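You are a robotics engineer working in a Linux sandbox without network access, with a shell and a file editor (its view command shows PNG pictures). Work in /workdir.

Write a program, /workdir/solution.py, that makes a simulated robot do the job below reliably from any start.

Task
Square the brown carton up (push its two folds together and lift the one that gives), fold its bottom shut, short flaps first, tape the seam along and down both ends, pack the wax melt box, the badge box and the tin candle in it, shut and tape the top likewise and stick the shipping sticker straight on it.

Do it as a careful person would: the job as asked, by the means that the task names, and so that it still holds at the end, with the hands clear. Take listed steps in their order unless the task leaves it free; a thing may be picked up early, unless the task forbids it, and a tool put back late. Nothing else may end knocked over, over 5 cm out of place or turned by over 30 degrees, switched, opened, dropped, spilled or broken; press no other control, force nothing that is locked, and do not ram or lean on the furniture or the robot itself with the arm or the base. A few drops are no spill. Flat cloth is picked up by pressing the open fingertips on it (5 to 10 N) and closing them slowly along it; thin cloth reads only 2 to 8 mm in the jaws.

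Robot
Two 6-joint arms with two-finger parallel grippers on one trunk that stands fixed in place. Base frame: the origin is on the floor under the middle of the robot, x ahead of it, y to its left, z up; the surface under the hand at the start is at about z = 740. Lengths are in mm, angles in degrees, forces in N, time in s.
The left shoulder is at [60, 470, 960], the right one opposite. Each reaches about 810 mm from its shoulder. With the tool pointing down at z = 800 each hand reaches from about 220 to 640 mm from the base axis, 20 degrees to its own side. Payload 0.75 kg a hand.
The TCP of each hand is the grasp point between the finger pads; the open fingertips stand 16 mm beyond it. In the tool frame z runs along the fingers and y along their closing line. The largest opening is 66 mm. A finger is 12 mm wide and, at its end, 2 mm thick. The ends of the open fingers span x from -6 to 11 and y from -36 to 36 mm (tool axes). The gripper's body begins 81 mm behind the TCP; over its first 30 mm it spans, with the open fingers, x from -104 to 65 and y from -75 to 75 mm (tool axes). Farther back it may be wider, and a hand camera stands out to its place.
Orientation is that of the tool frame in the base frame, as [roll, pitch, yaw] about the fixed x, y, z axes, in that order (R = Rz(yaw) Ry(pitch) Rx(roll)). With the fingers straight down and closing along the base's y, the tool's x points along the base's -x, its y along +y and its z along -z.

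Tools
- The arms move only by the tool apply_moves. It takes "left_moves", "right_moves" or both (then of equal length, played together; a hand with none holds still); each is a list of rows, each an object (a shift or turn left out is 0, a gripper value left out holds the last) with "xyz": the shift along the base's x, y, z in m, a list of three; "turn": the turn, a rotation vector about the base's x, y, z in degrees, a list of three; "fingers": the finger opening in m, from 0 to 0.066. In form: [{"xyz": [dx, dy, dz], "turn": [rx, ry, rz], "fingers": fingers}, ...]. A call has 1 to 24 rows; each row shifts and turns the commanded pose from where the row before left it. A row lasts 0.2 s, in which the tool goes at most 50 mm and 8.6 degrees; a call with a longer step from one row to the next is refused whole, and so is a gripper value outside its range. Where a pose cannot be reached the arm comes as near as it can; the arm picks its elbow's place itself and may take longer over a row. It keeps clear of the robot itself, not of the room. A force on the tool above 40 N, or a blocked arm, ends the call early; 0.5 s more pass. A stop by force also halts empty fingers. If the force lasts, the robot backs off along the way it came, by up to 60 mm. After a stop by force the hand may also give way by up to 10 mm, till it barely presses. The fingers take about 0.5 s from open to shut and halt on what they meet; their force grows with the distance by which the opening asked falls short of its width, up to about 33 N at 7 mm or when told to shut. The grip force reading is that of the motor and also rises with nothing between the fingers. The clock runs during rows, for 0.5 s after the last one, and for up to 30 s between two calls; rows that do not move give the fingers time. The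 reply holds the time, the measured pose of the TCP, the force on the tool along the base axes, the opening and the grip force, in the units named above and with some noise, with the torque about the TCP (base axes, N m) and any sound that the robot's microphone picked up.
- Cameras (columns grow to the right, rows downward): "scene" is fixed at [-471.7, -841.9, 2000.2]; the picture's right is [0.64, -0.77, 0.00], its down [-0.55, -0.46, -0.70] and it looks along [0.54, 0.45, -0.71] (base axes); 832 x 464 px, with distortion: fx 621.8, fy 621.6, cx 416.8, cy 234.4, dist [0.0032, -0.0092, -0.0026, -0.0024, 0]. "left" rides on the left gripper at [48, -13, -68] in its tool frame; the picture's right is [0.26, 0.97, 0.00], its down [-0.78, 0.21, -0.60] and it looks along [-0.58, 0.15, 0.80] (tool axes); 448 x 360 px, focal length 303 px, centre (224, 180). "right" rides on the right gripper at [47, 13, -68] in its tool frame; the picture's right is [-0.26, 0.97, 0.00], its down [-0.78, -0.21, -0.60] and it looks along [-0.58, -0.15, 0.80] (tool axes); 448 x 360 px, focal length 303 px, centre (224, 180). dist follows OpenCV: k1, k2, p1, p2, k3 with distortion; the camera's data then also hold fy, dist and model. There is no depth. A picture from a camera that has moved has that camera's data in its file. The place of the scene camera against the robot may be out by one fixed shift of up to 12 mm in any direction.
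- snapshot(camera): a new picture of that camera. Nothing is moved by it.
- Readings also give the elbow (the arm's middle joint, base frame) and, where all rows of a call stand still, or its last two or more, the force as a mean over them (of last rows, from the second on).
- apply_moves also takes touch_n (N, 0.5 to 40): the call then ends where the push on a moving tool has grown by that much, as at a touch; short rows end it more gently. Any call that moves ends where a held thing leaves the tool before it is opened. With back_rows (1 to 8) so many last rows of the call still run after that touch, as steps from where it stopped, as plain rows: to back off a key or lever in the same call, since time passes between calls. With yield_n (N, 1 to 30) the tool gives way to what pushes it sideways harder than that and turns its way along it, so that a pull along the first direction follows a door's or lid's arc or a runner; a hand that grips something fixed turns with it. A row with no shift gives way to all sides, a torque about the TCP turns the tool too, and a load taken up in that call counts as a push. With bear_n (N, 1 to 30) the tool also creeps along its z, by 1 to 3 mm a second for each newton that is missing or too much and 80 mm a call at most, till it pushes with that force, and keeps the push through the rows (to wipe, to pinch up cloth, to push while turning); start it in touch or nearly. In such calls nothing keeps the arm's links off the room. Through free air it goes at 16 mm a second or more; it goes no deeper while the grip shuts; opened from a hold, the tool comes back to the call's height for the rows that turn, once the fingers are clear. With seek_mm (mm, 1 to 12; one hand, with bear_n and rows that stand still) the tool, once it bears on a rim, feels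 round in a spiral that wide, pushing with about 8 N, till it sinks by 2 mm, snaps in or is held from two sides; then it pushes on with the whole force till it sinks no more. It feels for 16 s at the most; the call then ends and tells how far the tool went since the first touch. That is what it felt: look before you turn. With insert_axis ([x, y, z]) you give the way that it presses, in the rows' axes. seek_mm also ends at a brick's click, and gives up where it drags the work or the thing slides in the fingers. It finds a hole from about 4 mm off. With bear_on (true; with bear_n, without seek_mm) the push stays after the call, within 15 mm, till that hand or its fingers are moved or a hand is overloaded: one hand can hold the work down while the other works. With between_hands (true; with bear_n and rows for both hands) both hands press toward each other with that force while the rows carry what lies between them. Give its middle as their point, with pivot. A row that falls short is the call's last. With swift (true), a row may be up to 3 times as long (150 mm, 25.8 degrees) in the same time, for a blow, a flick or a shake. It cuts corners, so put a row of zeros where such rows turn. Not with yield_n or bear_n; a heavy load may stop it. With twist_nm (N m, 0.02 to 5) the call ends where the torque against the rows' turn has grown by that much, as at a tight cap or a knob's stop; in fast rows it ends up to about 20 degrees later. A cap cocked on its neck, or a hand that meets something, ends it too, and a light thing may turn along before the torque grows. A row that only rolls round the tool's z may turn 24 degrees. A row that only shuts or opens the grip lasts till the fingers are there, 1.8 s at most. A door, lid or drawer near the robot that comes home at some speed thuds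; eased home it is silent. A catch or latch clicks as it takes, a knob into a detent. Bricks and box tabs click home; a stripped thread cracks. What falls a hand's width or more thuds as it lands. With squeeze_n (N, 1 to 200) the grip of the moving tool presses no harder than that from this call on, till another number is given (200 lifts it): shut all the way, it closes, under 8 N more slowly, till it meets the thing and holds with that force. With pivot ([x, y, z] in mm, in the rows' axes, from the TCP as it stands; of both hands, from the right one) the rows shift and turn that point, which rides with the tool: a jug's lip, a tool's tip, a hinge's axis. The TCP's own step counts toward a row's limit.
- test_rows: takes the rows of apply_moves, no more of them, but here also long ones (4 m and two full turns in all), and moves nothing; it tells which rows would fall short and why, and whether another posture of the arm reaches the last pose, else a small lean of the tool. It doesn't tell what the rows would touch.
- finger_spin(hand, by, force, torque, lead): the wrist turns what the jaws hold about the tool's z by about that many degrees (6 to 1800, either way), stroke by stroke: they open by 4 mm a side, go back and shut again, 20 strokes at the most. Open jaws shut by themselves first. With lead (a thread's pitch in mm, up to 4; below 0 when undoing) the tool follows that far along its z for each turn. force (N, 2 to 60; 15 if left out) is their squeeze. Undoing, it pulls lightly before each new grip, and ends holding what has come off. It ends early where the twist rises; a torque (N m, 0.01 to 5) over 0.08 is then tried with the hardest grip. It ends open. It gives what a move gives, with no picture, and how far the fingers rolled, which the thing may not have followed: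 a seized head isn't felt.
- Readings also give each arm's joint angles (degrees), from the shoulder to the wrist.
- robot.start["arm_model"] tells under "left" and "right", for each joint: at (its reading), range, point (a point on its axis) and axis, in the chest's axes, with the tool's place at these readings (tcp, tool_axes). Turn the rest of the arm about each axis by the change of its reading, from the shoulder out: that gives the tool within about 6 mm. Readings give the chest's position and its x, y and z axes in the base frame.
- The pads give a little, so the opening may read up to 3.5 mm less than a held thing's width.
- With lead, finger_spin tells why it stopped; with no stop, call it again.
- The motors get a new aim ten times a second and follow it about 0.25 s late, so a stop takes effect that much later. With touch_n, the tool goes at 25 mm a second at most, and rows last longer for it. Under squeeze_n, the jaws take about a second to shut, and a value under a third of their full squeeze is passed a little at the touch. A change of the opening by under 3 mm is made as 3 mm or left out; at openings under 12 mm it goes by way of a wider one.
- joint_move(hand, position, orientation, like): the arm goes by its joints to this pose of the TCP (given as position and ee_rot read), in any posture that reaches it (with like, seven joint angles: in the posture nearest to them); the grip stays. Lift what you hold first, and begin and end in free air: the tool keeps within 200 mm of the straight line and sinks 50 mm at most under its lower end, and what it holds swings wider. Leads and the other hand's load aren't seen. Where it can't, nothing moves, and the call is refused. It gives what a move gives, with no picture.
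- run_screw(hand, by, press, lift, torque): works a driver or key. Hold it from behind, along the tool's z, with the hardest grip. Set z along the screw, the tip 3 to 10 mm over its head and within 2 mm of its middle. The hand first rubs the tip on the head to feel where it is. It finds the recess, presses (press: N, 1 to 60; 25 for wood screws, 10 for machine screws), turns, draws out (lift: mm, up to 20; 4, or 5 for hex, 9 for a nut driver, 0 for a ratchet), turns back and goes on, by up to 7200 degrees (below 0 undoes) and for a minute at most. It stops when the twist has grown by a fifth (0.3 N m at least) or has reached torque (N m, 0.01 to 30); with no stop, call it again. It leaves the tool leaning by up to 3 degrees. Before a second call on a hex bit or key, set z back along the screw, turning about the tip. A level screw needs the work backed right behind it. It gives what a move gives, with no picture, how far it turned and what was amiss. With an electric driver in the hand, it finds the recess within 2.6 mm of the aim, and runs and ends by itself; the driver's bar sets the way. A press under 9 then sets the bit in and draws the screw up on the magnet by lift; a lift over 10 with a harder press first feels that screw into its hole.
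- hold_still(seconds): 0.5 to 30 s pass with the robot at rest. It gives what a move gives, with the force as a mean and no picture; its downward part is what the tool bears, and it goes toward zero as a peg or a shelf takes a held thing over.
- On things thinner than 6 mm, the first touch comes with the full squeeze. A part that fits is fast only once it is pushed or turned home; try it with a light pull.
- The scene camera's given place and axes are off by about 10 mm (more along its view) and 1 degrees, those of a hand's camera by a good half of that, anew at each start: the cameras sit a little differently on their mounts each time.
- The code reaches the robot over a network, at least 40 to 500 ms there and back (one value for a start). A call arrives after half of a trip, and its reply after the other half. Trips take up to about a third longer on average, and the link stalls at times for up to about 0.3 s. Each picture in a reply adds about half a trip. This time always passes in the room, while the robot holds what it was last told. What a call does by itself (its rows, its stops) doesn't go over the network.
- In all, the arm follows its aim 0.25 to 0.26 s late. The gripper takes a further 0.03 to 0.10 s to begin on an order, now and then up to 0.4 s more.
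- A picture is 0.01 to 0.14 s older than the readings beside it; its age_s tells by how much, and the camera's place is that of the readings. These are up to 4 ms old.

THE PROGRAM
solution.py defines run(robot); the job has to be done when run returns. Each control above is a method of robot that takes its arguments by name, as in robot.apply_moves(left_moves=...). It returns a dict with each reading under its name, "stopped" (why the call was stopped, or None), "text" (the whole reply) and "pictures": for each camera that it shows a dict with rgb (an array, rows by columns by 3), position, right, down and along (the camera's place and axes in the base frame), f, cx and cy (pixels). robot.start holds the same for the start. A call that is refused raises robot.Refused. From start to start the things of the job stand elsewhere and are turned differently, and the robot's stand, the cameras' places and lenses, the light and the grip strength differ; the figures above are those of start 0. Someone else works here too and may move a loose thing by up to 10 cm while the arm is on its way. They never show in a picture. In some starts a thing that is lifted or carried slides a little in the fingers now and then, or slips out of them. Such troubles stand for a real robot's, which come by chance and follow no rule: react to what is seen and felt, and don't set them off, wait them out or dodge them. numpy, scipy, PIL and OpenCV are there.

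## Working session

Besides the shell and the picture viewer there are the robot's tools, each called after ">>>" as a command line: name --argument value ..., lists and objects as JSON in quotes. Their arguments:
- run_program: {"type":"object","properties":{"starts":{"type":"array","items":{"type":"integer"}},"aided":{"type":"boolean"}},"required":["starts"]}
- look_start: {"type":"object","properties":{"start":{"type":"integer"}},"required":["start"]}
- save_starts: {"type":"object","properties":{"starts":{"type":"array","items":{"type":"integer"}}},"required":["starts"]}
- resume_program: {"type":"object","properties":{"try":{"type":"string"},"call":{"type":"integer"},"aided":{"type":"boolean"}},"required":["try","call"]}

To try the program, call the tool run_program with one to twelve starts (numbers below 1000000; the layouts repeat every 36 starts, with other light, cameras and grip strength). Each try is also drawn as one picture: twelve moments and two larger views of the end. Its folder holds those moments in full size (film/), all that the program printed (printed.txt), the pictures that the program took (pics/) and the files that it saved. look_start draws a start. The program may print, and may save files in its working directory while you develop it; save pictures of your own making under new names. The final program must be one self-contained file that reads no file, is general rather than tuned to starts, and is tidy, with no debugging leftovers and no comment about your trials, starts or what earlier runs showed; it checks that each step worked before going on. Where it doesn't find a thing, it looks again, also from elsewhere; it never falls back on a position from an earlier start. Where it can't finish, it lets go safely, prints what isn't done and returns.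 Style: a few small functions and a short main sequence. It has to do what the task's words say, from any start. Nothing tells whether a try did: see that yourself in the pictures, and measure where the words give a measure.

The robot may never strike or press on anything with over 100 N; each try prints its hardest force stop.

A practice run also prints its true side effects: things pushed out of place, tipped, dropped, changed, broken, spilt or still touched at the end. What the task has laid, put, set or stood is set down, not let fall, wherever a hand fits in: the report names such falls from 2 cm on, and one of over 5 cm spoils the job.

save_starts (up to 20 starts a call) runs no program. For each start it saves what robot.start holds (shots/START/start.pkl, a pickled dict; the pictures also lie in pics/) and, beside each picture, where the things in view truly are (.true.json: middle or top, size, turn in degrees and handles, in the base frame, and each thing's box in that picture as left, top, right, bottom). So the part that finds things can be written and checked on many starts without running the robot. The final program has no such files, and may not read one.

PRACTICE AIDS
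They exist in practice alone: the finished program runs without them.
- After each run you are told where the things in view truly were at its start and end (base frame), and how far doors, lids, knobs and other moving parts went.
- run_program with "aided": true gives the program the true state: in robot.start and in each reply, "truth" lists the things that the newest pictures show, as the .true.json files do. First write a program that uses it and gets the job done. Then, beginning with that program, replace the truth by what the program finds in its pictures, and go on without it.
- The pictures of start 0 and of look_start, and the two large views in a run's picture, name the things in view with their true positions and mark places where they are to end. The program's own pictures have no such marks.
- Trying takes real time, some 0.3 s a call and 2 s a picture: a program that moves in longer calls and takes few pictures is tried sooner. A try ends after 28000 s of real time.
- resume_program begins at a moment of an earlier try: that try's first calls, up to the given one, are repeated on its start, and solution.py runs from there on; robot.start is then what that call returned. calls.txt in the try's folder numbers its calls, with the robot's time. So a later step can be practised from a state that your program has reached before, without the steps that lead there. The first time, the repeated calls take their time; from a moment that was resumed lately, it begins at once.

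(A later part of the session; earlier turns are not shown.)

```bash
cd /workdir; wc -l src/*.py; cat src/p7_carton.py
```

```text
  161 src/p1_geometry.py
  297 src/p2_arms.py
  123 src/p3_vision.py
  289 src/p4_things.py
  161 src/p5_job.py
  131 src/p6_goods.py
  250 src/p7_carton.py
  314 src/p8_tape.py
  154 src/p8b_label.py
   39 src/p9_main.py
 1919 total


# ---------------------------------------------------------------- erecting the carton

SETTING_TIME = 15
DEEPEST = {"inverted": 150, "upright": 143}
SQUARING_PLACES = [(375 - 5 * k, -280 - 11 * k, -90) for k in range(8)]
STANDING_PLACES = [(345 - 10 * k, -120 - 5 * k, -62) for k in range(4)]
PACKING_PLACES = [(315 - x, -60 - y, -62) for y in (0, 10, 20, 30) for x in (0, 12)]
SEALING_PLACES = [(370 - k, -110 - 12 * k, -1) for k in range(6)]


def slide_flat(job):
    """Draws the flat carton, under two pressing fingertips, to where both hands reach its folds."""
    rig, arm, carton = job.rig, job.rig.right, job.see_carton()

    def sheared(place):
        return Carton(place[0], place[1] + 128, place[2], 135).parts()

    place = job.clear_place(SQUARING_PLACES, sheared)
    if carton.skew > 45 or carton.is_at(place, 14, 7.5):
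        return True
    aside = [carton.put((max(carton.x, 410), place[1], carton.angle))] if abs(wrap(carton.angle - place[2])) > 40 else []

    def path_at(along, across):
        way = [Pose(c.at(along, across, 6), frame(-UP, -c.w), OPEN) for c in [carton, *aside, carton.put(place)]]
        return [way[0].moved(above), *way, way[-1].moved(above)]

    above = (80 + 150 * sind(carton.skew)) * UP
    path = arm.easiest([path_at(30, -20), path_at(80, -40), path_at(125, -40)])
    job.approach({arm: path}, carton.put(place))
    rig.go(arm, path[1].moved(10 * UP), step=20, free=carton.skew < 8)
    rig.touch_table([arm])
    level = (arm.pose.p[2] - path[1].p[2]) * UP
    rig.go(arm, *[pose.moved(level).pushing(-9 * UP) for pose in path[1:-1]], step=20, turn=5)
    rig.go(arm, path[-2].moved(level), path[-1])
    rig.leave(arm)


def seat_on_folds(job, carton):
    """Sets the shut fingertips against both folds, each at the height of its crease, and pushes them together."""
    rig, (left, right), u = job.rig, job.rig.arms, carton.u
    corner = carton.at(-105 - 75 * cosd(carton.skew), 0, 0)
    folds = {left: corner - u, right: corner + 361 * u}
    rise = {left: 1.9 * UP, right: 6.5 * UP + 150 * (slope(u, carton.skew) - slope(u, 2)) * (carton.skew > 8)}

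    def path_at(arm, lean):
        beside = Pose(folds[arm] - 13 * arm.side * u, frame(leaning(-arm.side * u, lean), arm.side * carton.w), 0)
        return [beside.moved(80 * UP).opened(OPEN), beside.moved(10 * UP)]

    paths = {arm: arm.easiest([path_at(arm, lean) for lean in (28, 32, 36)]) for arm in rig.arms}
    job.approach(paths, carton.squared())
    job.guesses += [carton.squared(60), carton.squared(25)]
    rig.move({arm: [path[0].opened(0)] * 2 + path[1:] for arm, path in paths.items()}, free=True)
    heights = rig.touch_table(rig.arms)
    seats = {arm: Pose(folds[arm] + (heights[arm] - TABLE) * UP + rise[arm], arm.goal.R) for arm in rig.arms}
    trim = {arm: ZERO for arm in rig.arms}
    for _ in range(4):
        rig.move({arm: [seat.moved(-16 * arm.side * u + 8 * UP), seat.moved(-8 * arm.side * u + trim[arm]),
                        seat.moved(trim[arm]).pushing(3 * arm.side * u)] for arm, seat in seats.items()}, step=5)
        errors = {arm: seat.p[2] - arm.pose.p[2] for arm, seat in seats.items()}
        if max(map(abs, errors.values())) < .8:
            break
        trim = {arm: trim[arm] + .7 * errors[arm] * UP for arm in rig.arms}
    seats = {arm: seat._replace(p=arm.pose.p) for arm, seat in seats.items()}
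    rig.move({arm: [seat.pushing(np.interp(carton.skew, (8, 35), (19, 8)) * arm.side * u)] for arm, seat in seats.items()})
    return seats[left], seats[right]


def seat_on_roof(job, carton):
    """For a carton that is nearly square: the left fingertips back its lower fold, the right ones press on its roof."""
    rig, (left, right), u, shear = job.rig, job.rig.arms, carton.u, 75 * cosd(carton.skew)
    stop = Pose(carton.at(-109 - shear, 0, 7), frame(leaning(-u, 41), carton.w), 0)
    seat = Pose(carton.at(70 + shear, 0, 150 * sind(carton.skew) + 2 * BOARD), frame(-UP, -carton.w), 0)
    paths = {left: [stop.moved(-40 * u + 90 * UP).opened(OPEN), stop.moved(-15 * u)],
             right: [seat.moved(80 * UP).opened(OPEN), seat.moved(15 * UP)]}
    job.approach(paths, carton.squared())
    rig.move({arm: [path[0].opened(0)] * 4 + path[1:] for arm, path in paths.items()}, free=True)
    rig.move({left: [stop], right: [seat.pushing(-5 * UP)]}, step=5)
    return stop._replace(p=left.pose.p), seat._replace(p=right.pose.p)


def square_up(job):
    """Lifts the fold that gives while pushing both together, and on past square, since the creases spring back.

    The left hand backs the carton as long as there is room for it; then the right one presses it to the table.
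    """
    if job.see_carton().skew > 82:
        return True
    job.repeat(slide_flat)
    rig, (left, right), carton = job.rig, job.rig.arms, job.carton
    stop, seat = (seat_on_folds if carton.skew < 60 else seat_on_roof)(job, carton)
    u, first = carton.u, carton.skew if carton.skew > 8 else 2
    pivot, length = seat.moved(-150 * slope(u, first)), 150
    ducked = stop._replace(R=frame(leaning(-u, 41), carton.w))
    for angle in [a for a in (6, 10, 16, *range(24, 113, 8), 122, 132) if a > first]:
        push = (np.interp(angle, (2, 35, 95, 130), (0, 2.5, 2.5, 5)) * slope(u, angle + 90)
                - np.interp(angle, (8, 35, 65, 85, 96, 104, 112, 130), (20, 12, 10, 16, 13, 8, 6, 4)) * slope(u, angle))
        paths = {right: [pivot.moved(length * slope(u, angle)).pushing(push)]}
        if angle < 90:
            paths[left] = [stop.towards(ducked, np.interp(angle, (30, 70), (0, 1))).pushing(-(push @ u) * u)]
        elif left.goal.p[2] < TABLE + 50:
            rig.go(left, ducked, ducked.moved(-8 * u + 10 * UP), ducked.moved(-20 * u + 60 * UP), ducked.moved(-90 * u + 180 * UP))
        rig.move(paths, step=6)
        length -= .6 * right.lag @ slope(u, angle)
        if abs(length - 150) > 12:
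            raise Trouble("the fold did not give")
    rig.wait(SETTING_TIME)
    back = [pivot.moved((length + off) * slope(u, angle)) for angle, off in ((125, 2), (114, 5), (104, 10), (97, 20))]
    rig.go(right, *back, back[-1].moved(50 * UP), step=8)
    rig.leave(left, right)


def stand_on_end(job):
    """Pinches the bottom flap of the lying carton's roof and swings the carton up, to stand on its top flaps."""
    rig, arm, carton = job.rig, job.rig.left, job.see_carton()
    if carton.stance == "inverted":
        return True

    def hanging(place):
        parts = Carton(*place, stance="inverted").parts()
        return parts + [part + 45 * heading(place[2] + 90) for part in parts]

    place = job.clear_place(STANDING_PLACES + [(315, y, -62) for y in (-150, -165, -180)], hanging)
    depth = 75 * sind(carton.skew) + BOARD / 2
    fingers = frame(vec(sind(50), 0, -cosd(50)), -X)

    def swing(part, lift):
        x, y, angle = carton[:3] + part * (vec(*place) - carton[:3])
        tilt = 90 * part
        body = on_table(x, y, angle, 126 * sind(tilt) + (depth + BOARD / 2) * cosd(tilt) + lift)
        pinch = vec(75 * cosd(carton.skew) - 28, depth + 6 * min(1, 5 * part), 102)
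        return body.carry(Pose(ZERO, rotation((90 - tilt) * X))).carry(Pose(pinch, rotation(-max(7, 25 - tilt) * X) @ fingers))

    way = [swing(part, 20 * min(1, 3 * part)) for part in np.linspace(0, 1, 10)] + [swing(1, -1)]
    before = way[0].moved(-55 * way[0].R[:, 2]).opened(60)
    job.approach({arm: [before.moved(70 * UP), before, *way]}, Carton(*place, stance="inverted"))
    rig.go(arm, before, free=True)
    rig.go(arm, way[0].opened(40), step=15)
    rig.take_hold(arm, BOARD)
    rig.go(arm, *way[1:-1], step=20, turn=6)
    rig.go(arm, way[-1], step=5)
    rig.grip(arm, 28)
    rig.go(arm, way[-1].moved(60 * UP), step=20)
    rig.leave(arm)


# ---------------------------------------------------------------- the flaps

def on_flap(carton, out, angle, radius, distance):
    """A point that far from the hinge and off the outer face of the upper flap on one side, bent in by the angle."""
    long = abs(out @ carton.w) > .5
    hinge = carton.pose.p + (HALF_WIDTH * out + LONG_HINGE * UP if long else HALF_LENGTH * out + SHORT_HINGE * UP)
    return hinge + radius * slope(out, angle + 90) + distance * slope(out, angle)


def drag(job, places):
    """Takes the carton by a long flap and draws it to the first of the places that is clear."""
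    rig, carton = job.rig, job.see_carton()
    place = job.clear_place(places, lambda place: carton.put(place).parts())
    if carton.is_at(place, 12, 4):
        return True
    stops = [carton.put(carton[:3] + part * (vec(*place) - carton[:3])) for part in np.linspace(0, 1, 5)]
    for k in (1, 2, 3):
        shifts = [(*stops[k].at(0, -aside, 0)[:2], stops[k].angle) for aside in (0, 10, 20, 30)]
        stops[k] = carton.put(job.clear_place(shifts, lambda place: carton.put(place).parts()))

    def way_with(arm, flap, tilt, side):
        fold = carton.left if flap > 0 else carton.right
        way = [Pose(on_flap(c, flap * c.w, fold, 52, 0) + 1.5 * tilt * c.u,
                    frame(-slope(flap * c.w, fold + 90) * cosd(tilt) - c.u * sind(tilt), side * c.u)) for c in stops]
        return arm, [way[0].moved(-60 * way[0].R[:, 2]).opened(30 if fold > 30 else 50), *way,
                     way[-1].moved(-50 * way[-1].R[:, 2])]

    ways = (way_with(arm, flap, tilt, side) for arm in rig.arms[::-1] for flap in (-1, 1)
            for tilt in (0, 20, 35) for side in (-1, 1))
    arm, path = choose(ways, lambda way: way[0].best_posture(way[1])[0] + 8 * (way[0] is rig.right), 12)
    job.approach({arm: path}, carton.put(place))
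    rig.go(arm, path[1], step=20, free=True)
    rig.take_hold(arm, BOARD)
    rig.go(arm, *[pose.moved(3 * UP) for pose in path[1:-1]], path[-2], step=15, turn=5)
    rig.grip(arm, 40)
    rig.go(arm, path[-1], step=20)
    rig.leave(arm)


def bend(job, sides, first, last, stance, rolls, outcome):
    """Bends two opposite flaps at once, each with shut fingertips, and holds them till the creases have set.

    stance(angle) gives the fingertips' distance from the hinge and the hand's lean.
    """
    rig, carton, way = job.rig, job.carton, np.sign(last - first)
    angles = np.linspace(first, last, int(abs(last - first) / 11) + 2)
    back = np.linspace(last, first + .3 * (last - first), 6)

    def path_with(out, roll, lower):
        def tip(angle, distance):
            radius, lean = stance(angle)
            axes = frame(leaning(out, lean + lower), -out) @ rotation(roll * UP)
            return Pose(on_flap(carton, out, angle, radius, way * distance), axes, 0)

        above = tip(first, 26).moved(70 * slope(out, min(first, 0) + 90)).opened(OPEN)
        return [above, tip(first, 26), *[tip(angle, 5) for angle in angles],
                *[tip(angle, 8) for angle in back], tip(back[-1], 8).moved(80 * UP)]

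    paths = {arm: arm.easiest(path_with(out, roll, lower) for lower in (0, 5, 10) for roll in rolls)
             for arm, out in sides.items()}
    job.approach(paths, outcome)
    rig.move({arm: [path[0].opened(0)] * 3 + path[1:2] for arm, path in paths.items()}, step=25, free=True)
    if max(norm(arm.lag) for arm in sides) > 9:
        raise Trouble("a hand has landed on the carton")
    extra = {arm: 0 for arm in sides}
    for k in [*range(len(angles)), len(angles) - 1]:
        inward = {arm: -way * slope(out, angles[k]) for arm, out in sides.items()}
        push = min(7, abs(angles[k] - first) / 2)
        rig.move({arm: [paths[arm][2 + k].pushing((push + extra[arm]) * inward[arm])] for arm in sides}, step=8)
        lags = {arm: arm.lag @ inward[arm] for arm in sides}
        extra = {arm: np.clip(extra[arm] + .3 * lags[arm], -4, 7) for arm in sides}
        if max(lags.values()) > 14:
            raise Trouble("a flap is jammed")
    rig.wait(SETTING_TIME)
    rig.move({arm: path[2 + len(angles):] for arm, path in paths.items()}, step=10)
    rig.leave(*sides)


def fold_short_flaps(job):
    """They go well past level, to spring back to about level; the hands are rolled to fit between the long flaps."""
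    carton = job.see_carton()
    bend(job, {job.rig.left: -carton.u, job.rig.right: carton.u}, 0, DEEPEST[carton.stance],
         lambda angle: (np.interp(angle, (40, 80), (55, 42)), np.interp(angle, (70, 140), (35, 6))), (50, -50),
         carton._replace(near=88, far=88))
    return True


def fold_long_flaps(job):
    carton = job.see_carton()
    bend(job, {arm: arm.side * carton.w for arm in job.rig.arms}, min(carton.left, carton.right), 88,
         lambda angle: (58, max(35, 14 - angle)), (0, 25, -25), carton._replace(left=52, right=52))


def shut_flaps(job, places):
    """Folds the short flaps at one of the places, then the long ones where they can be taped."""
    carton = job.see_carton()
    if min(carton.left, carton.right) > 44:
        return True
    if max(carton.left, carton.right) < 30:
        job.repeat(drag, places)
        job.repeat(fold_short_flaps)
    job.repeat(drag, SEALING_PLACES)
    fold_long_flaps(job)
```

```bash
cd /workdir; W=190 tools/st 092_start34 erect | head -70
```

```text
==== erect call 115 MB 309 cpu 29 real 437 sim 178.7
## [133] see_carton lying 390.2 -282.1 -85.8 1.9 flaps 0 0 0 0 q 0.98 | true 391.1 -278.5 746.2 az -85.6 uz -0.00 vz 0.00 th 2 ft=0 fb=0 rt=0 rb=0 bt=0 bb=0 lt=0 lb=0
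## [149] see_carton lying 381.7 -281.3 -88.0 1.5 flaps 0 0 0 0 q 0.98 | true 381.8 -278.0 746.3 az -87.9 uz -0.00 vz 0.00 th 2 ft=0 fb=0 rt=0 rb=0 bt=0 bb=0 lb=0
## TROUBLE the fold did not give
## [210] see_carton lying 364.9 -176.6 -92.0 112.1 flaps 0 0 0 0 q 0.09 | true 357.4 -44.9 797.0 az -83.9 uz -0.16 vz 0.00 th 38 fb=0 rt=1 rb=1 bt=0 bb=0 lt=0 lb=0
## [210] see_carton lying 364.2 -42.5 -85.5 29.9 flaps 0 0 0 0 q 0.44 | true 357.4 -44.9 797.0 az -83.9 uz -0.16 vz 0.00 th 38 fb=0 rt=1 rb=1 bt=0 bb=0 lt=0 lb=0
## [215] see_carton lying 364.3 -155.2 -88.9 82.8 flaps 0 0 0 0 q 0.15 | true 357.5 -44.9 797.1 az -83.9 uz -0.16 vz 0.00 th 38 fb=0 rt=1 rb=1 bt=0 bb=0 lt=0 lb=0
## [215] see_carton lying 360.2 -18.9 -89.5 38.6 flaps 0 0 0 0 q 0.54 | true 357.5 -44.9 797.1 az -83.9 uz -0.16 vz 0.00 th 38 fb=0 rt=1 rb=1 bt=0 bb=0 lt=0 lb=0
## [220] see_carton lying 359.4 -166.1 -89.7 123.1 flaps 0 0 0 0 q 0.11 | true 357.5 -44.9 797.1 az -83.9 uz -0.16 vz 0.00 th 38 fb=0 rt=1 rb=1 bt=0 bb=0 lt=0 lb=0
## [220] see_carton lying 362.7 -42.7 -83.8 29.2 flaps 0 0 0 0 q 0.62 | true 357.5 -44.9 797.1 az -83.9 uz -0.16 vz 0.00 th 38 fb=0 rt=1 rb=1 bt=0 bb=0 lt=0 lb=0
## [247] see_carton lying 356.0 -60.7 -84.6 5.3 flaps 0 0 0 0 q 0.91 | true 355.7 -58.8 751.2 az -84.3 uz -0.00 vz 0.00 th 6 ft=0 fb=0 rt=0 rb=0 bt=0 bb=0 lt=0 lb=0
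## [268] see_carton lying 375.9 -278.7 -89.2 4.8 flaps 0 0 0 0 q 0.97 | true 375.5 -276.3 751.3 az -89.2 uz -0.00 vz 0.00 th 6 ft=0 fb=0 rt=0 rb=0 bt=0 bb=0 lb=0
## TROUBLE the fold did not give
## [319] see_carton lying 357.8 -189.4 -85.9 21.6 flaps 0 0 0 0 q 0.91 | true 358.0 -187.5 772.0 az -86.0 uz -0.00 vz 0.00 th 22 ft=0 fb=0 rt=1 rb=1 bt=0 bb=0 lt=1 lb=0
## [336] see_carton lying 375.6 -281.9 -89.9 5.2 flaps 0 0 0 0 q 0.95 | true 374.8 -278.5 752.0 az -90.0 uz -0.00 vz -0.00 th 6 ft=0 fb=0 rt=0 rb=0 bt=0 bb=0 lb=0
## TROUBLE the fold did not give
## [386] see_carton lying 357.5 -197.7 -86.9 21.3 flaps 0 0 0 0 q 0.91 | true 357.0 -195.8 772.0 az -86.9 uz -0.00 vz 0.00 th 22 ft=0 fb=0 rt=1 rb=1 bt=0 bb=0 lt=0 lb=0
## [402] see_carton lying 374.3 -280.0 -89.9 5.7 flaps 0 0 0 0 q 0.96 | true 373.9 -277.4 752.3 az -89.9 uz -0.00 vz -0.00 th 6 ft=0 fb=0 rt=0 rb=1 bt=0 bb=0 lb=0
## TROUBLE the fold did not give
## [456] see_carton lying 347.0 -217.0 -88.2 16.1 flaps 0 0 0 0 q 0.85 | true 346.7 -215.2 765.2 az -88.2 uz -0.00 vz -0.00 th 17 ft=1 fb=0 rt=1 rb=1 bt=0 bb=0 lt=0 lb=0
## [474] see_carton lying 374.7 -280.8 -89.7 5.2 flaps 0 0 0 0 q 0.95 | true 374.2 -278.4 752.0 az -89.8 uz -0.00 vz 0.00 th 6 ft=0 fb=0 rt=0 rb=1 bt=0 bb=0 lt=0 lb=0
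## TROUBLE the fold did not give
## TROUBLE the fold did not give
==== FAILED Traceback (most recent call last):
```

```bash
cd /workdir; cat tools/st; cat tools/dev.py | head -150
```

```text
#!/bin/bash
# st RUN STEP [pattern]: the log of one step
sed -n "/^==== $2/,/^==== [^F]/p" /workdir/runs/$1/log.txt | sed -n '1p;2,${/^==== [a-z]/q;p}' | grep -E "${3:-##|====|!}" | sed 's/ *(\([0-9]*\)s) / /; s/^ *//' | cut -c1-${W:-200}

# ================================================================ DEV
import resource, pickle, base64, time, traceback, sys
np.set_printoptions(precision=1, suppress=True, linewidth=220)
_LOG=None; SHOTS=[]; TRUTH={}; CALLS=[0]; STATES={}
def log(*a):
    global _LOG
    if _LOG is None: _LOG=open('log.txt','w')
    print(*a,file=_LOG,flush=True)
class Spy:
    def __init__(s,r): s.r=r; s.start=r.start; s.Refused=r.Refused; s.last=r.start; s.note(r.start)
    def note(s,r):
        s.truth={t['name'].replace('brown carton ',''):t for t in r.get('truth') or []}; TRUTH.update(s.truth)
    def __getattr__(s,n):
        if n.startswith('__'): raise AttributeError(n)
        def f(**k):
            try: r=getattr(s.r,n)(**k)
            except s.Refused as e: log('      ! REFUSED',n,str(e)[:120]); raise
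            CALLS[0]+=1; s.note(r)
            if n!='snapshot': s.last=r
            s.extra=[l for l in r['text'].split('\n') if not l.startswith(('left_','right_','chest','time','stops so')) and 'joints allow' not in l]
            if n!='snapshot' and s.extra: log('      !',' | '.join(s.extra)[:200])
            return r
        return f
def _caller(n=1):
    f=sys._getframe(2); names=[]
    while f and len(names)<n:
        if f.f_code.co_name not in('go','grip','move','_move','<lambda>','<listcomp>','<genexpr>','run','look','_view'): names.append(f.f_code.co_name)
        f=f.f_back
    return '<'.join(names)
I=lambda v:' '.join(str(int(round(x))) for x in v)
F1=lambda v:' '.join('%.1f'%x for x in v)
_m=Rig.move
def _move(s,paths,*a,**k):
    try: _m(s,paths,*a,**k)
    finally:
        for arm in paths: log(f'[{CALLS[0]}]',_caller(),arm.name[0],F1(arm.pose.p),'e',F1(-arm.lag),'F',I(arm.force),'P',I(arm.goal.push),('Mz %.2f roller '%(arm.pose.R[:,2]@arm.torque)+I(on_carton(arm.pose.p+arm.pose.R@arm.tool)) if arm.weight else ''),'op',arm.opening,'q',I(arm.q))
Rig.move=_move
_j=Rig.jump
def _jump(s,arm,q,*a,**k):
    _j(s,arm,q,*a,**k); log(f'[{CALLS[0]}] jump',arm.name[0],I(arm.pose.p),'q',I(arm.q))
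Rig.jump=_jump
def _view(s,arm=None):
    name=arm.name if arm else 'scene'; pic=s.robot.snapshot(camera=name)['pictures'][name]; v=View(s,arm,pic); v.truth=dict(s.robot.truth); v.n=CALLS[0]
    cv2.imwrite(f'v{v.n:03d}_{name}.png',pic['rgb'][...,::-1])
    SHOTS.append(dict(n=v.n,cam=name,pic={k:x for k,x in pic.items() if k!='rgb'},q=v.q,truth=v.truth,by=_caller(2),opening=arm.opening if arm else None,poses=[(a.pose.p,a.pose.R) for a in s.arms]))
    pickle.dump(dict(shots=SHOTS,cal=[(a.offsets,a.shift,tuple(a.mount[:2]),tuple(a.given_mount[:2])) for a in s.arms],scene=s.scene_error,
        tones={(a.name if a else 'scene'):t for a,t in s.table_tones.items()},fingers=[None if a.finger_mask is None else np.packbits(a.finger_mask>0) for a in s.arms]),open('shots.pkl','wb'))
    return v
Rig.view=_view
def true_carton(T):
    ths=[T[n]['now'] if n!='back wall' else 180-T[n]['now'] for n in ('left wall','right wall','back wall') if n in T]
    if not ths: return None
    th=ths[0]; e=vec(cosd(th),0,sind(th)); H=[vec(-105,0,0),vec(105,0,0),vec(105,0,0)+150*e,vec(-105,0,0)+150*e]; M=[];W=[]; fl={}
    for k,n in enumerate(['front','right','back','left']):
        d=unit(H[(k+1)%4]-H[k]); c=(H[k]+H[(k+1)%4])/2+1.75*np.cross([0,1,0],d); key='brown carton' if k==0 else n+' wall'
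        if key in T: M.append(c); W.append(T[key]['centre'])
        for end,sg in (('top',1),('bottom',-1)):
            t=T.get(f'{n} {end} flap')
            if t: M.append(c+sg*vec(0,(51,47)[k%2],0)); W.append(t['pivot']); fl[n[0]+end[0]]=round(t['now'])
    if len(M)<3: return None
    M=np.array(M);W=np.array(W); R=Rotation.align_vectors(W-W.mean(0),M-M.mean(0))[0].as_matrix(); c=W.mean(0)-R@M.mean(0)+R@(75*e)
    return f"{F1(c)} az {bearing(R[:,0]):.1f} uz {R[2,0]:.2f} vz {R[2,1]:.2f} th {th:.0f} "+' '.join(f'{k}={v}' for k,v in fl.items())
def union(views):
    T={}
    for v in views: T.update(v.truth)
    return T
_fc=fit_carton
def fit_carton(views,guesses,*a,**k):
    t=time.time(); c,q=_fc(views,guesses,*a,**k)
    log(f'  ## [{CALLS[0]}] {_caller()} {c.stance} {F1(c[:4])} flaps {I(c[4:8])} q {q:.2f} ({time.time()-t:.0f}s) | true',true_carton(union(views))); return c,q
QS=[]; _bf=best_fit
def best_fit(*a,**k):
    r=_bf(*a,**k); QS.append(r[1]); return r
_loc=Thing.locate
def _locate(s,views,*a,**k):
    QS.clear()
    ok=_loc(s,views,*a,**k); t=union(views).get({'tape gun':'red tape gun','sticker':'label feeder'}.get(s.name,s.name))
    log(f'  ## [{CALLS[0]}] {_caller()} {s.name}',F1([*s.pose.p[:2],bearing(s.pose.R[:,0])]) if ok else 'NOT FOUND',F1(10*np.array(QS[-2:])),'| true',t and (t['centre'],t['yaw'],t['tilt'])); return ok
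Thing.locate=_locate
_ti=Trouble.__init__
def _tinit(s,*a): _ti(s,*a); log('  ## TROUBLE',*a)
Trouble.__init__=_tinit
JOB=None
def on_carton(p): c=JOB.carton; d=p-c.at(0,0,0); return vec(d@c.u,d@c.w,d[2])
def true_gun(t,Rg):
    hv=np.array(t['handles'][0])-t['centre']
    def f(x):
        R=rotation(x)@Rg
        return np.r_[R@vec(-89,-17,0)-hv,np.degrees(np.arccos(R[2,2]))-t['tilt'],x*.1]
    R=rotation(least_squares(f,np.zeros(3)).x)@Rg
    return t['centre']+R@ROLLER,R
_sh=see_hold
def see_hold(job):
    n=len(SHOTS); P=job.rig.right.pose; h=hold=slipped(0,SWIVEL); r=(99,99)
    try: r=_sh(job); h=slipped(*r); return r
    finally:
        T={}
        for s in SHOTS[n:]: T.update(s['truth'])
        g0,g1=P.carry(hold.inverse()),P.carry(h.inverse()); t=T.get('red tape gun')
        log('  ## hold: roller nominal',F1(on_carton(g0.p+g0.R@ROLLER)),'fit',F1(on_carton(g1.p+g1.R@ROLLER)),'raw',F1(r),[round(float(f[1]),2) for f in FITS if len(f[0])==5][-1:],'true',t and (F1(on_carton(true_gun(t,g0.R)[0])),F1(rotvec(g0.R.T@true_gun(t,g0.R)[1]))))
FITS=[]; _fit=fit
def fit(*a,**k):
    r=_fit(*a,**k); FITS.append(r); return r
_it=is_taped
def is_taped(job):
    r=_it(job); log('  ## taped',r); return r
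_st=shows_tape
def shows_tape(*a):
    r=_st(*a); log('  ## shows',''.join(str(int(x)) for x in r),''.join(str(int(x)) for x in sum(_st(*a[:-1],t/10)*1 for t in range(1,10)))); return r
_ip=is_packed
def is_packed(job,good):
    r=_ip(job,good); t=SHOTS[-1]['truth'].get(good.name); log('  ## packed',good.name,r,'q %.2f'%QS[-1],'true',t and (I(on_carton(vec(*t['centre']))),round(t['yaw']-job.carton.angle),t['tilt'])); return r
_so=sticker_on
def sticker_on(job):
    r=_so(job); t=union(job.views).get('shipping sticker'); log('  ## sticker',r,'q %.2f'%QS[-1],'true',t and (I(on_carton(vec(*t['centre']))),round(t['yaw']-job.carton.angle),t['tilt'])); return r
def enc(o,job):
    if isinstance(o,(Pose,Carton)): return ('@',type(o).__name__,[enc(x,job) for x in o])
    if isinstance(o,Thing): return ('@','thing',o.name)
    if isinstance(o,Arm): return ('@','arm',o.name)
    if isinstance(o,View): return None
    if isinstance(o,list): return [enc(x,job) for x in o]
    if isinstance(o,dict): return ('@','dict',[(enc(k,job),enc(v,job)) for k,v in o.items()])
    if isinstance(o,np.ndarray) and o.size>10000: return ('@','mask',np.packbits(o>0))
    return o
def dec(o,job):
    if isinstance(o,list): return [dec(x,job) for x in o]
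    if isinstance(o,tuple) and o and isinstance(o[0],str) and o[0]=='@':
        k,v=o[1:]
        if k=='thing': return [t for t in things(job) if t.name==v][0]
        if k=='arm': return getattr(job.rig,v)
        if k=='dict': return {dec(a,job):dec(b,job) for a,b in v}
        if k=='mask': return np.float32(np.unpackbits(v).reshape(360,448))
        return globals()[k](*[dec(x,job) for x in v])
    return o
things=lambda job:(*job.goods,job.gun,job.feeder)
def objs(job): return [job,job.rig,*job.rig.arms,*things(job)]
SKIP={'rig','robot','goods','gun','feeder','left','right','arms','views','home','parts','solids','colours','size','period','own_colours','faces'}
def save(job,name):
    import zlib
    STATES[name]=(CALLS[0],base64.b64encode(zlib.compress(pickle.dumps([{k:enc(v,job) for k,v in o.__dict__.items() if k not in SKIP} for o in objs(job)]))).decode())
    pickle.dump(STATES,open('states.pkl','wb'))
def restore(job):
    import zlib
    CALLS[0]=STATE[0]
    for o,d in zip(objs(job),pickle.loads(zlib.decompress(base64.b64decode(STATE[1])))): o.__dict__.update({k:dec(v,job) for k,v in d.items()})
def begin(robot):
    spy=Spy(robot)
    if STATE: spy.start=dict(spy.start,pictures={h:dict(position=[0,0,0],along=[0,0,1],right=[1,0,0]) for h in('left','right')})
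    global JOB
```

```bash
cd /workdir; sed -n 150,260p tools/dev.py; W=150 tools/st 092_start34 erect '^\[(1[5-9][0-9]|20[0-9])\]|!' | cut -c1-130 | head -90
```

```text
    global JOB
    job=JOB=Job(spy)
    if STATE: restore(job)
    if LATER:
        CALLS[0]=LATER; job.rig.take(robot.start); job.expect()
        for a in job.rig.arms: a.settle()
    return job
NAMES='find_everything clear_the_bench erect stand shut_bottom tape_bottom flip flare fill shut_top tape_top sticker gun_back'.split()
_rep=Job.repeat
def _repeat(s,step,*a,**k):
    def f(*b):
        try: return step(*b)
        except Trouble: raise
        except Exception: log('  ## EXCEPTION',traceback.format_exc()[-900:]); raise
    return _rep(s,f,*a,**k)
Job.repeat=_repeat
def run(robot):
    job=begin(robot); t0=time.time()
    for name,step in list(zip(NAMES,STEPS.values()))[NAMES.index(FIRST) if FIRST else 0:NAMES.index(LAST)+1 if LAST else None]:
        save(job,name); log(f'==== {name} call {CALLS[0]} MB {resource.getrusage(0).ru_maxrss//1024} cpu {time.process_time():.0f} real {time.time()-t0:.0f} sim {job.rig.robot.last["time"]}')
        try: step(job)
        except Exception: log('==== FAILED',traceback.format_exc()[-700:]); print('FAILED',name)
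        else: continue
        if name not in('fill','tape_top','sticker') and not(name=='tape_bottom' and not job.guesses and seam_is_taped(job,job.carton).mean()>.7): return
    save(job,'end'); log(f'==== end call {CALLS[0]} real {time.time()-t0:.0f} sim {job.rig.robot.last["time"]}')
[150] jump l 341 220 1030 q 29 -9 108 25 67 -160
[151] jump r 361 -400 1029 q -5 -9 107 28 87 -7
[152] enter l 373.2 -85.8 818.4 e -1.8 1.6 -1.6 F -2 4 0 P 0 0 0  op 65.8 q 56 49 62 18 46 -136
[152] enter r 388.6 -476.2 819.6 e 0.1 -1.0 -0.4 F -1 1 1 P 0 0 0  op 66.0 q -17 17 119 32 59 -36
[156] seat_on_folds l 375.5 -88.1 750.4 e 0.6 -0.7 0.4 F -1 0 1 P 0 0 0  op 0.0 q 56 56 62 21 39 -140
[156] seat_on_folds r 391.4 -476.7 751.2 e 2.9 -1.5 1.2 F 0 0 1 P 0 0 0  op 0.0 q -17 28 120 37 49 -45
[157] touch_table l 375.3 -87.8 748.8 e 0.4 -0.4 -0.2 F 0 0 1 P 0 0 0  op 0.0 q 56 56 62 21 38 -140
[157] touch_table r 391.2 -476.5 749.2 e 2.6 -1.3 0.2 F -2 1 0 P 0 0 0  op 0.0 q -17 29 120 37 49 -45
[158] touch_table l 375.2 -87.9 748.8 e 0.2 -0.5 0.8 F 1 0 1 P 0 0 0  op 0.0 q 56 56 62 21 38 -140
[158] touch_table r 389.5 -475.5 747.8 e 1.0 -0.3 -0.2 F -1 0 1 P 0 0 0  op 0.0 q -17 29 120 37 49 -45
[159] touch_table l 375.3 -88.0 748.3 e 0.3 -0.6 1.3 F 1 -1 1 P 0 0 0  op 0.0 q 57 56 62 21 38 -140
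[159] touch_table r 389.3 -475.4 747.1 e 0.7 -0.2 0.1 F -1 0 1 P 0 0 0  op 0.0 q -17 29 120 37 49 -45
[160] touch_table l 375.3 -87.9 747.4 e 0.3 -0.5 1.4 F 0 0 2 P 0 0 0  op 0.0 q 56 56 62 21 38 -140
[160] touch_table r 389.6 -475.3 746.2 e 1.0 -0.1 0.2 F -1 0 2 P 0 0 0  op 0.0 q -17 29 120 38 49 -46
[161] touch_table l 375.5 -88.5 744.9 e 0.6 -1.1 -0.1 F 0 2 0 P 0 0 0  op 0.0 q 56 56 62 21 38 -140
[161] touch_table r 389.7 -475.3 745.5 e 1.1 -0.1 0.5 F -1 1 1 P 0 0 0  op 0.0 q -17 29 120 38 49 -46
[162] touch_table l 375.6 -88.7 744.9 e 0.7 -1.3 0.9 F -1 0 1 P 0 0 0  op 0.0 q 56 56 62 22 38 -140
[162] touch_table r 389.6 -475.5 744.3 e 1.1 -0.3 0.3 F -2 0 2 P 0 0 0  op 0.0 q -17 30 119 38 49 -46
[163] touch_table l 375.5 -88.5 743.7 e 0.6 -1.1 0.7 F -1 4 1 P 0 0 0  op 0.0 q 56 56 62 21 38 -140
[163] touch_table r 389.6 -475.5 743.2 e 1.1 -0.3 0.2 F -1 0 1 P 0 0 0  op 0.0 q -17 30 120 38 49 -46
[164] touch_table l 375.9 -88.6 743.2 e 0.9 -1.2 1.2 F -1 2 1 P 0 0 0  op 0.0 q 56 56 62 21 38 -140
[164] touch_table r 389.4 -475.3 742.1 e 0.9 -0.2 0.1 F -1 0 1 P 0 0 0  op 0.0 q -17 30 120 38 48 -46
[165] touch_table l 375.6 -88.5 742.2 e 0.7 -1.1 1.2 F -3 2 2 P 0 0 0  op 0.0 q 56 57 62 21 38 -140
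[165] touch_table r 389.6 -475.4 741.4 e 1.1 -0.3 0.4 F -1 1 3 P 0 0 0  op 0.0 q -17 30 120 38 48 -46
[166] touch_table l 375.8 -88.5 741.4 e 0.8 -1.1 1.4 F -2 4 1 P 0 0 0  op 0.0 q 56 57 62 21 38 -140
[166] touch_table r 389.6 -475.4 741.4 e 1.1 -0.3 1.4 F -3 -1 6 P 0 0 0  op 0.0 q -17 30 120 38 48 -46
[167] touch_table l 375.5 -87.9 738.9 e 0.5 -0.5 -0.1 F -2 3 2 P 0 0 0  op 0.0 q 56 57 62 22 38 -140
[167] touch_table r 389.7 -475.5 741.3 e 1.2 -0.4 2.3 F -5 0 10 P 0 0 0  op 0.0 q -17 30 120 38 48 -46
[168] touch_table l 376.0 -88.7 738.9 e 1.0 -1.3 0.9 F -1 1 1 P 0 0 0  op 0.0 q 57 57 62 21 38 -140
[169] touch_table l 375.9 -88.7 738.4 e 0.9 -1.3 1.4 F -3 5 2 P 0 0 0  op 0.0 q 56 57 62 22 38 -140
[170] touch_table l 375.9 -88.8 738.7 e 0.9 -1.4 2.7 F -4 5 5 P 0 0 0  op 0.0 q 56 57 62 22 38 -140
[171] touch_table l 376.2 -89.3 738.7 e 1.3 -1.9 3.7 F -1 2 4 P 0 0 0  op 0.0 q 57 57 62 22 37 -140
[172] touch_table l 376.4 -89.6 738.8 e 1.5 -2.2 4.8 F -4 6 6 P 0 0 0  op 0.0 q 56 57 62 22 37 -141
[173] touch_table l 376.7 -90.1 738.8 e 1.8 -2.7 5.8 F -2 3 6 P 0 0 0  op 0.0 q 56 57 62 22 37 -141
[174] touch_table l 376.8 -90.2 738.7 e 1.8 -2.8 6.7 F -4 7 6 P 0 0 0  op 0.0 q 56 57 62 22 37 -141
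[175] touch_table l 376.8 -90.3 738.7 e 1.8 -2.9 7.7 F -4 6 7 P 0 0 0  op 0.0 q 56 57 62 22 37 -141
[176] seat_on_folds l 374.4 -100.9 741.1 e -1.1 -0.5 0.5 F -3 9 3 P 0 -3 0  op 0.0 q 57 59 57 20 40 -138
[176] seat_on_folds r 389.6 -462.5 748.5 e 1.5 -0.3 0.6 F 2 -6 -1 P 0 3 0  op 0.0 q -15 28 121 39 48 -44
[177] seat_on_folds l 375.4 -101.4 741.3 e 1.0 -0.5 0.1 F 3 17 2 P 1 -19 0  op 0.0 q 57 59 57 21 40 -138
[177] seat_on_folds r 393.6 -462.2 751.6 e 4.1 0.3 3.1 F 2 -23 0 P -1 19 0  op 0.0 q -15 28 120 39 48 -44
[178] square_up r 396.1 -460.9 763.4 e 6.6 0.9 4.5 F 4 -23 -2 P -1 20 -2  op 0.0 q -15 26 120 39 50 -43
[178] square_up l 375.5 -101.3 741.2 e 1.1 -0.4 0.1 F 4 14 0 P 1 -20 0  op 0.0 q 57 59 57 22 40 -138
[179] square_up r 395.5 -459.3 773.8 e 6.0 0.9 4.6 F 4 -20 0 P -1 19 -3  op 0.0 q -15 25 120 39 51 -42
[179] square_up l 375.4 -101.3 741.4 e 1.0 -0.4 0.3 F 2 16 -3 P 1 -19 0  op 0.0 q 57 59 57 22 40 -138
[180] square_up r 394.1 -455.7 788.0 e 4.7 1.0 3.4 F 3 -19 1 P -1 17 -4  op 0.0 q -15 22 121 38 53 -40
[180] square_up l 375.2 -101.2 741.3 e 0.8 -0.3 0.2 F 2 15 -3 P 1 -17 0  op 0.0 q 57 59 57 22 40 -138
[181] square_up r 392.7 -447.9 808.1 e 3.6 1.8 3.8 F 3 -15 2 P -1 15 -5  op 0.0 q -13 19 121 36 55 -37
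[181] square_up l 374.6 -100.6 741.4 e 0.3 0.3 0.3 F 3 10 -3 P 1 -15 0  op 0.0 q 57 59 57 22 40 -138
[182] square_up r 391.8 -438.2 827.5 e 3.0 1.7 4.8 F 3 -13 4 P 0 12 -5  op 0.0 q -12 15 121 35 57 -33
[182] square_up l 375.9 -101.5 741.1 e 1.5 -0.7 -0.0 F 2 8 -4 P 0 -12 0  op 0.0 q 57 59 58 22 39 -139
[183] square_up r 390.1 -425.9 844.4 e 1.8 2.2 4.2 F 3 -10 5 P 0 11 -6  op 0.0 q -10 12 121 35 58 -29
[183] square_up l 376.5 -102.1 740.5 e 2.1 -1.3 -0.6 F 4 5 -2 P 0 -11 0  op 0.0 q 56 58 60 26 36 -143
[184] square_up r 389.1 -409.8 859.9 e 1.2 4.2 4.2 F 1 -8 5 P 0 9 -7  op 0.0 q -7 10 121 34 60 -26
[184] square_up l 376.3 -102.0 740.4 e 1.9 -1.1 -0.8 F 4 5 -2 P 0 -9 0  op 0.0 q 56 57 63 31 33 -148
[185] square_up r 387.8 -393.7 871.7 e 0.5 3.7 2.8 F 1 -6 5 P 0 8 -7  op 0.0 q -4 8 121 34 60 -22
[185] square_up l 375.3 -102.1 740.0 e 0.9 -1.3 -1.1 F 3 2 -3 P 0 -8 0  op 0.0 q 56 56 66 37 30 -154
[186] square_up r 385.3 -375.7 881.9 e -1.3 3.5 2.2 F 2 -4 4 P 0 7 -8  op 0.0 q -1 7 120 34 61 -18
[186] square_up l 373.2 -102.9 739.9 e -1.2 -2.0 -1.3 F 5 0 -4 P 0 -7 0  op 0.0 q 55 56 69 44 27 -162
[187] square_up r 383.5 -356.7 888.9 e -2.4 3.0 1.1 F 0 -4 5 P 0 6 -11  op 0.0 q 3 6 120 33 60 -15
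[187] square_up l 372.9 -103.4 740.6 e -1.5 -2.5 -0.6 F 3 0 -5 P 0 -6 0  op 0.0 q 55 56 70 50 26 -168
[188] square_up r 383.2 -338.0 892.9 e -2.0 1.0 -0.1 F 2 -3 5 P 0 5 -14  op 0.0 q 6 5 119 33 59 -11
[188] square_up l 371.7 -103.0 740.1 e -2.7 -2.1 -1.0 F 3 -2 -5 P 0 -5 0  op 0.0 q 55 56 71 50 26 -168
[189] square_up r 381.9 -321.2 895.0 e -2.6 -3.2 -0.0 F 1 -2 6 P 0 3 -15  op 0.0 q 9 5 119 33 58 -8
[189] square_up l 372.4 -103.3 741.1 e -1.9 -2.4 -0.0 F 2 -2 -4 P 0 -3 0  op 0.0 q 55 56 71 51 26 -169
[190] square_up l 373.8 -11.0 923.2 e 2.5 -0.1 2.1 F 2 -1 -1 P 0 0 0  op 0.0 q 48 24 90 40 38 -160
[191] square_up r 376.0 -303.9 882.6 e -7.8 -7.0 -11.7 F -2 -2 0 P 0 1 -13  op 0.0 q 13 7 119 32 57 -6
[192] square_up r 377.6 -282.9 875.5 e -5.5 -5.1 -8.0 F -2 -2 0 P 0 1 -9  op 0.0 q 16 9 118 34 54 -4
[193] square_up r 377.8 -264.8 866.2 e -4.7 -4.2 -6.1 F -2 -2 0 P 0 1 -7  op 0.0 q 19 10 118 35 51 -3
[194] strive l 375.7 -7.7 924.7 e 2.0 1.1 2.0 F 0 0 -2 P 0 0 0  op 27.7 q 48 24 90 39 39 -159
[195] strive l 375.9 -7.7 925.0 e 2.2 1.1 2.4 F 0 1 -2 P 0 0 0  op 27.7 q 48 24 90 39 39 -159
[196] strive l 373.0 30.5 969.7 e 0.8 0.1 1.7 F 3 -3 -1 P 0 0 0  op 27.9 q 45 16 94 38 44 -159
[197] strive l 372.4 31.3 1008.8 e 0.2 0.8 0.8 F 0 0 -2 P 0 0 0  op 27.9 q 45 13 89 34 49 -153
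[198] strive l 340.2 218.1 1033.0 e 0.2 -1.9 3.0 F 2 -2 1 P 0 0 0  op 66.0 q 42 2 90 -1 86 -139
[199] strive l 340.3 218.9 1033.1 e 0.3 -1.1 3.1 F 2 -2 0 P 0 0 0  op 66.0 q 42 2 90 -1 87 -139
[200] strive r 376.7 -260.7 866.1 e -0.7 -0.0 -0.8 F 0 0 1 P 0 0 0  op 27.9 q 19 10 118 35 51 -3
[201] strive r 376.6 -260.7 866.0 e -0.8 -0.0 -0.9 F 0 0 0 P 0 0 0  op 27.9 q 19 10 118 35 51 -3
[202] strive r 376.5 -288.1 920.0 e -2.8 -0.1 -0.3 F 0 0 -2 P 0 0 0  op 27.9 q 15 3 115 31 61 0
[203] strive r 375.9 -289.5 959.6 e -3.4 -1.5 -0.7 F 0 1 -2 P 0 0 0  op 27.9 q 15 0 111 29 68 4
[204] strive r 357.0 -400.3 1029.8 e -3.0 -0.3 -0.2 F 0 0 -1 P 0 0 0  op 66.0 q -4 -9 107 26 88 -7
[205] strive r 356.7 -400.5 1030.1 e -3.3 -0.5 0.1 F 0 0 -2 P 0 0 0  op 66.0 q -4 -9 107 26 88 -7
[206] jump l 349 175 1070 q 44 -15 108 4 49 -93
[208] jump r 354 -387 1052 q -13 5 101 47 109 6
```

```bash
cd /workdir; for r in 090_start34 092_start0 092_start20 092_start5 092_start12 092_start23 092_start24; do echo == $r; W=110 tools/st $r erect 'square_up r|TROUBLE' | awk '/TROUBLE/{print; exit} {print}' | sed -n '8,19p' | sed 's/ op .*//; s/square_up//'; done
```

```text
== 090_start34
[207]  r 378.5 -393.1 871.3 e -0.4 3.9 3.2 F 1 -5 4 P 0 8 -7 
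[208]  r 377.4 -376.6 880.5 e -1.6 2.2 1.6 F 1 -4 2 P 0 7 -8 
[209]  r 376.8 -358.2 887.4 e -2.2 1.0 0.2 F 2 -4 5 P 0 6 -11 
[210]  r 376.6 -339.9 891.7 e -2.4 -1.3 -0.6 F 2 -4 6 P 0 5 -14 
[211]  r 376.3 -318.3 893.7 e -2.7 -0.9 -0.5 F -3 -2 15 P 0 3 -15 
[213]  r 377.0 -296.5 892.8 e -2.0 -0.2 -0.4 F -2 -1 13 P 0 1 -13 
[214]  r 377.4 -275.4 888.6 e -1.7 0.0 -0.7 F 0 0 8 P 0 1 -9 
[215]  r 376.3 -254.0 881.3 e -2.8 1.5 -1.0 F -2 0 6 P 0 1 -7 
[216]  r 374.1 -230.4 868.2 e -5.1 1.7 -2.0 F -2 0 4 P 0 1 -6 
[217]  r 374.1 -210.3 851.7 e -5.0 1.1 -2.3 F -2 -1 5 P 0 1 -6 
[219]  r 377.7 -348.9 891.2 e -1.3 0.2 0.7 F 3 0 -2 P 0 0 0 
[220]  r 376.6 -388.9 930.0 e -2.4 0.2 -0.6 F 2 1 -3 P 0 0 0 
== 092_start0
[148]  r 382.0 -392.0 872.2 e 0.3 5.5 3.3 F 2 -4 4 P 0 8 -7 
[149]  r 380.4 -373.9 881.5 e -1.3 5.0 2.2 F 1 -4 2 P 0 7 -8 
[150]  r 380.2 -355.4 888.5 e -1.4 3.7 1.3 F 0 -4 4 P 0 6 -11 
[151]  r 379.8 -336.8 892.4 e -1.6 1.6 -0.0 F 2 -2 5 P 0 5 -14 
[152]  r 379.0 -318.9 894.0 e -2.3 -1.7 -0.4 F 1 -3 6 P 0 3 -15 
[154]  r 374.0 -298.6 884.1 e -7.2 -2.6 -9.4 F -2 0 0 P 0 1 -13 
[155]  r 375.9 -278.1 878.6 e -5.2 -1.6 -5.7 F -2 -1 1 P 0 1 -9 
[156]  r 375.9 -258.1 869.8 e -5.1 0.2 -4.8 F -3 -1 1 P 0 1 -7 
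[157]  r 376.1 -237.0 857.1 e -4.9 0.5 -4.0 F -2 -1 0 P 0 1 -6 
[158]  r 376.0 -219.4 840.3 e -4.9 -0.2 -4.7 F -2 -1 1 P 0 1 -6 
## TROUBLE the fold did not give
== 092_start20
== 092_start5
[171]  r 384.8 -391.9 869.9 e 0.8 3.5 2.7 F 1 -6 4 P 0 8 -7 
[172]  r 382.7 -374.0 879.9 e -0.9 3.1 1.9 F 1 -4 3 P 0 7 -8 
[173]  r 382.0 -356.5 886.7 e -1.1 1.0 0.5 F 1 -5 5 P 0 6 -11 
[174]  r 381.0 -337.1 891.5 e -1.5 -0.3 0.1 F 1 -3 4 P 0 5 -14 
[175]  r 381.0 -317.4 893.4 e -1.0 -1.8 -0.3 F -3 -3 15 P 0 3 -15 
[177]  r 381.0 -297.3 892.8 e -0.5 -2.9 -0.0 F -2 -1 13 P 0 1 -13 
[178]  r 380.7 -272.7 888.8 e -0.3 0.7 -0.1 F 0 0 7 P 0 1 -9 
[179]  r 376.7 -251.4 881.6 e -3.8 1.7 -0.8 F -2 0 4 P 0 1 -7 
[180]  r 375.8 -227.2 868.5 e -4.1 2.2 -1.8 F -2 0 5 P 0 1 -6 
[181]  r 374.6 -206.8 852.1 e -4.8 1.6 -2.0 F -3 1 4 P 0 1 -6 
[183]  r 379.9 -290.0 961.2 e -1.5 -0.7 -0.6 F 0 0 -2 P 0 0 0 
== 092_start12
[136]  r 384.5 -384.0 872.5 e 1.6 4.3 3.1 F 1 -5 3 P 0 8 -7 
[137]  r 383.6 -366.6 882.1 e 0.7 3.5 2.1 F 0 -4 4 P 0 7 -8 
[138]  r 382.8 -348.4 888.8 e -0.2 2.1 0.6 F 0 -4 6 P 0 6 -11 
[139]  r 383.0 -328.7 893.4 e 0.1 1.0 0.1 F 1 -3 6 P 0 5 -14 
[140]  r 382.8 -310.1 895.0 e -0.1 -1.5 -0.5 F -1 -3 15 P 0 3 -15 
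[142]  r 382.4 -288.5 894.2 e -0.5 -1.1 -0.2 F -2 0 14 P 0 1 -13 
[143]  r 382.3 -264.6 889.6 e -0.6 2.0 -1.0 F -1 1 7 P 0 1 -9 
[144]  r 380.6 -242.7 881.8 e -2.3 3.8 -2.0 F -1 0 5 P 0 1 -7 
[145]  r 379.9 -220.7 869.2 e -3.0 2.4 -2.4 F -2 0 5 P 0 1 -6 
[146]  r 379.7 -200.6 853.2 e -3.2 1.7 -2.2 F -2 0 2 P 0 1 -6 
[148]  r 382.9 -283.3 963.3 e -0.0 -0.8 0.7 F 0 0 -2 P 0 0 0 
== 092_start23
[172]  r 379.3 -388.7 870.4 e 2.1 4.2 3.1 F 1 -7 5 P 0 8 -7 
[173]  r 378.7 -371.3 879.9 e 1.5 3.5 2.0 F 0 -6 6 P 0 7 -8 
[174]  r 378.2 -353.5 886.7 e 0.9 1.8 0.8 F 2 -4 7 P 0 6 -11 
[175]  r 377.7 -334.5 891.4 e 0.2 0.4 0.3 F 1 -3 6 P 0 5 -14 
[176]  r 378.6 -314.7 893.1 e 1.0 -0.8 -0.4 F 0 -3 15 P 0 3 -15 
[178]  r 378.9 -292.9 892.0 e 1.2 -0.0 -0.6 F 0 -1 14 P 0 1 -13 
[179]  r 379.0 -270.7 888.0 e 1.2 1.5 -0.5 F 2 0 8 P 0 1 -9 
[180]  r 374.3 -247.9 879.6 e -3.5 4.4 -2.4 F -1 1 7 P 0 1 -7 
[181]  r 372.2 -224.4 866.8 e -5.8 4.7 -3.0 F -2 -1 5 P 0 1 -6 
[182]  r 373.0 -205.3 850.8 e -5.1 3.0 -3.2 F -3 -1 4 P 0 1 -6 
[184]  r 375.0 -286.9 959.8 e -2.7 1.1 -1.2 F 0 -1 -3 P 0 0 0 
== 092_start24
[202]  r 386.8 -391.2 874.1 e 1.9 7.1 5.0 F 2 -5 3 P 0 8 -7 
[203]  r 384.7 -374.0 883.1 e -0.6 5.9 3.3 F 1 -3 0 P 0 7 -8 
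[204]  r 384.5 -355.9 889.2 e -1.1 4.3 1.1 F -1 -4 4 P 0 6 -11 
[205]  r 384.7 -338.5 892.8 e -1.4 1.0 -0.3 F 1 -2 3 P 0 5 -14 
[206]  r 385.3 -316.9 893.9 e -1.2 1.3 -1.2 F -1 -2 14 P 0 3 -15 
[208]  r 385.9 -294.6 892.5 e -1.0 2.5 -1.1 F -2 0 12 P 0 1 -13 
[209]  r 386.4 -273.7 887.5 e -0.9 2.6 -1.9 F -3 -1 5 P 0 1 -9 
[210]  r 386.0 -255.0 880.8 e -1.6 1.4 -1.4 F -2 -1 4 P 0 1 -7 
[211]  r 386.5 -232.5 867.9 e -1.5 0.8 -1.9 F -1 -1 2 P 0 1 -6 
[212]  r 386.4 -213.1 852.2 e -2.1 -0.2 -1.4 F -1 -1 2 P 0 1 -6 
[214]  r 388.3 -291.9 961.6 e 1.4 0.5 1.7 F 1 1 -1 P 0 0 0 
```

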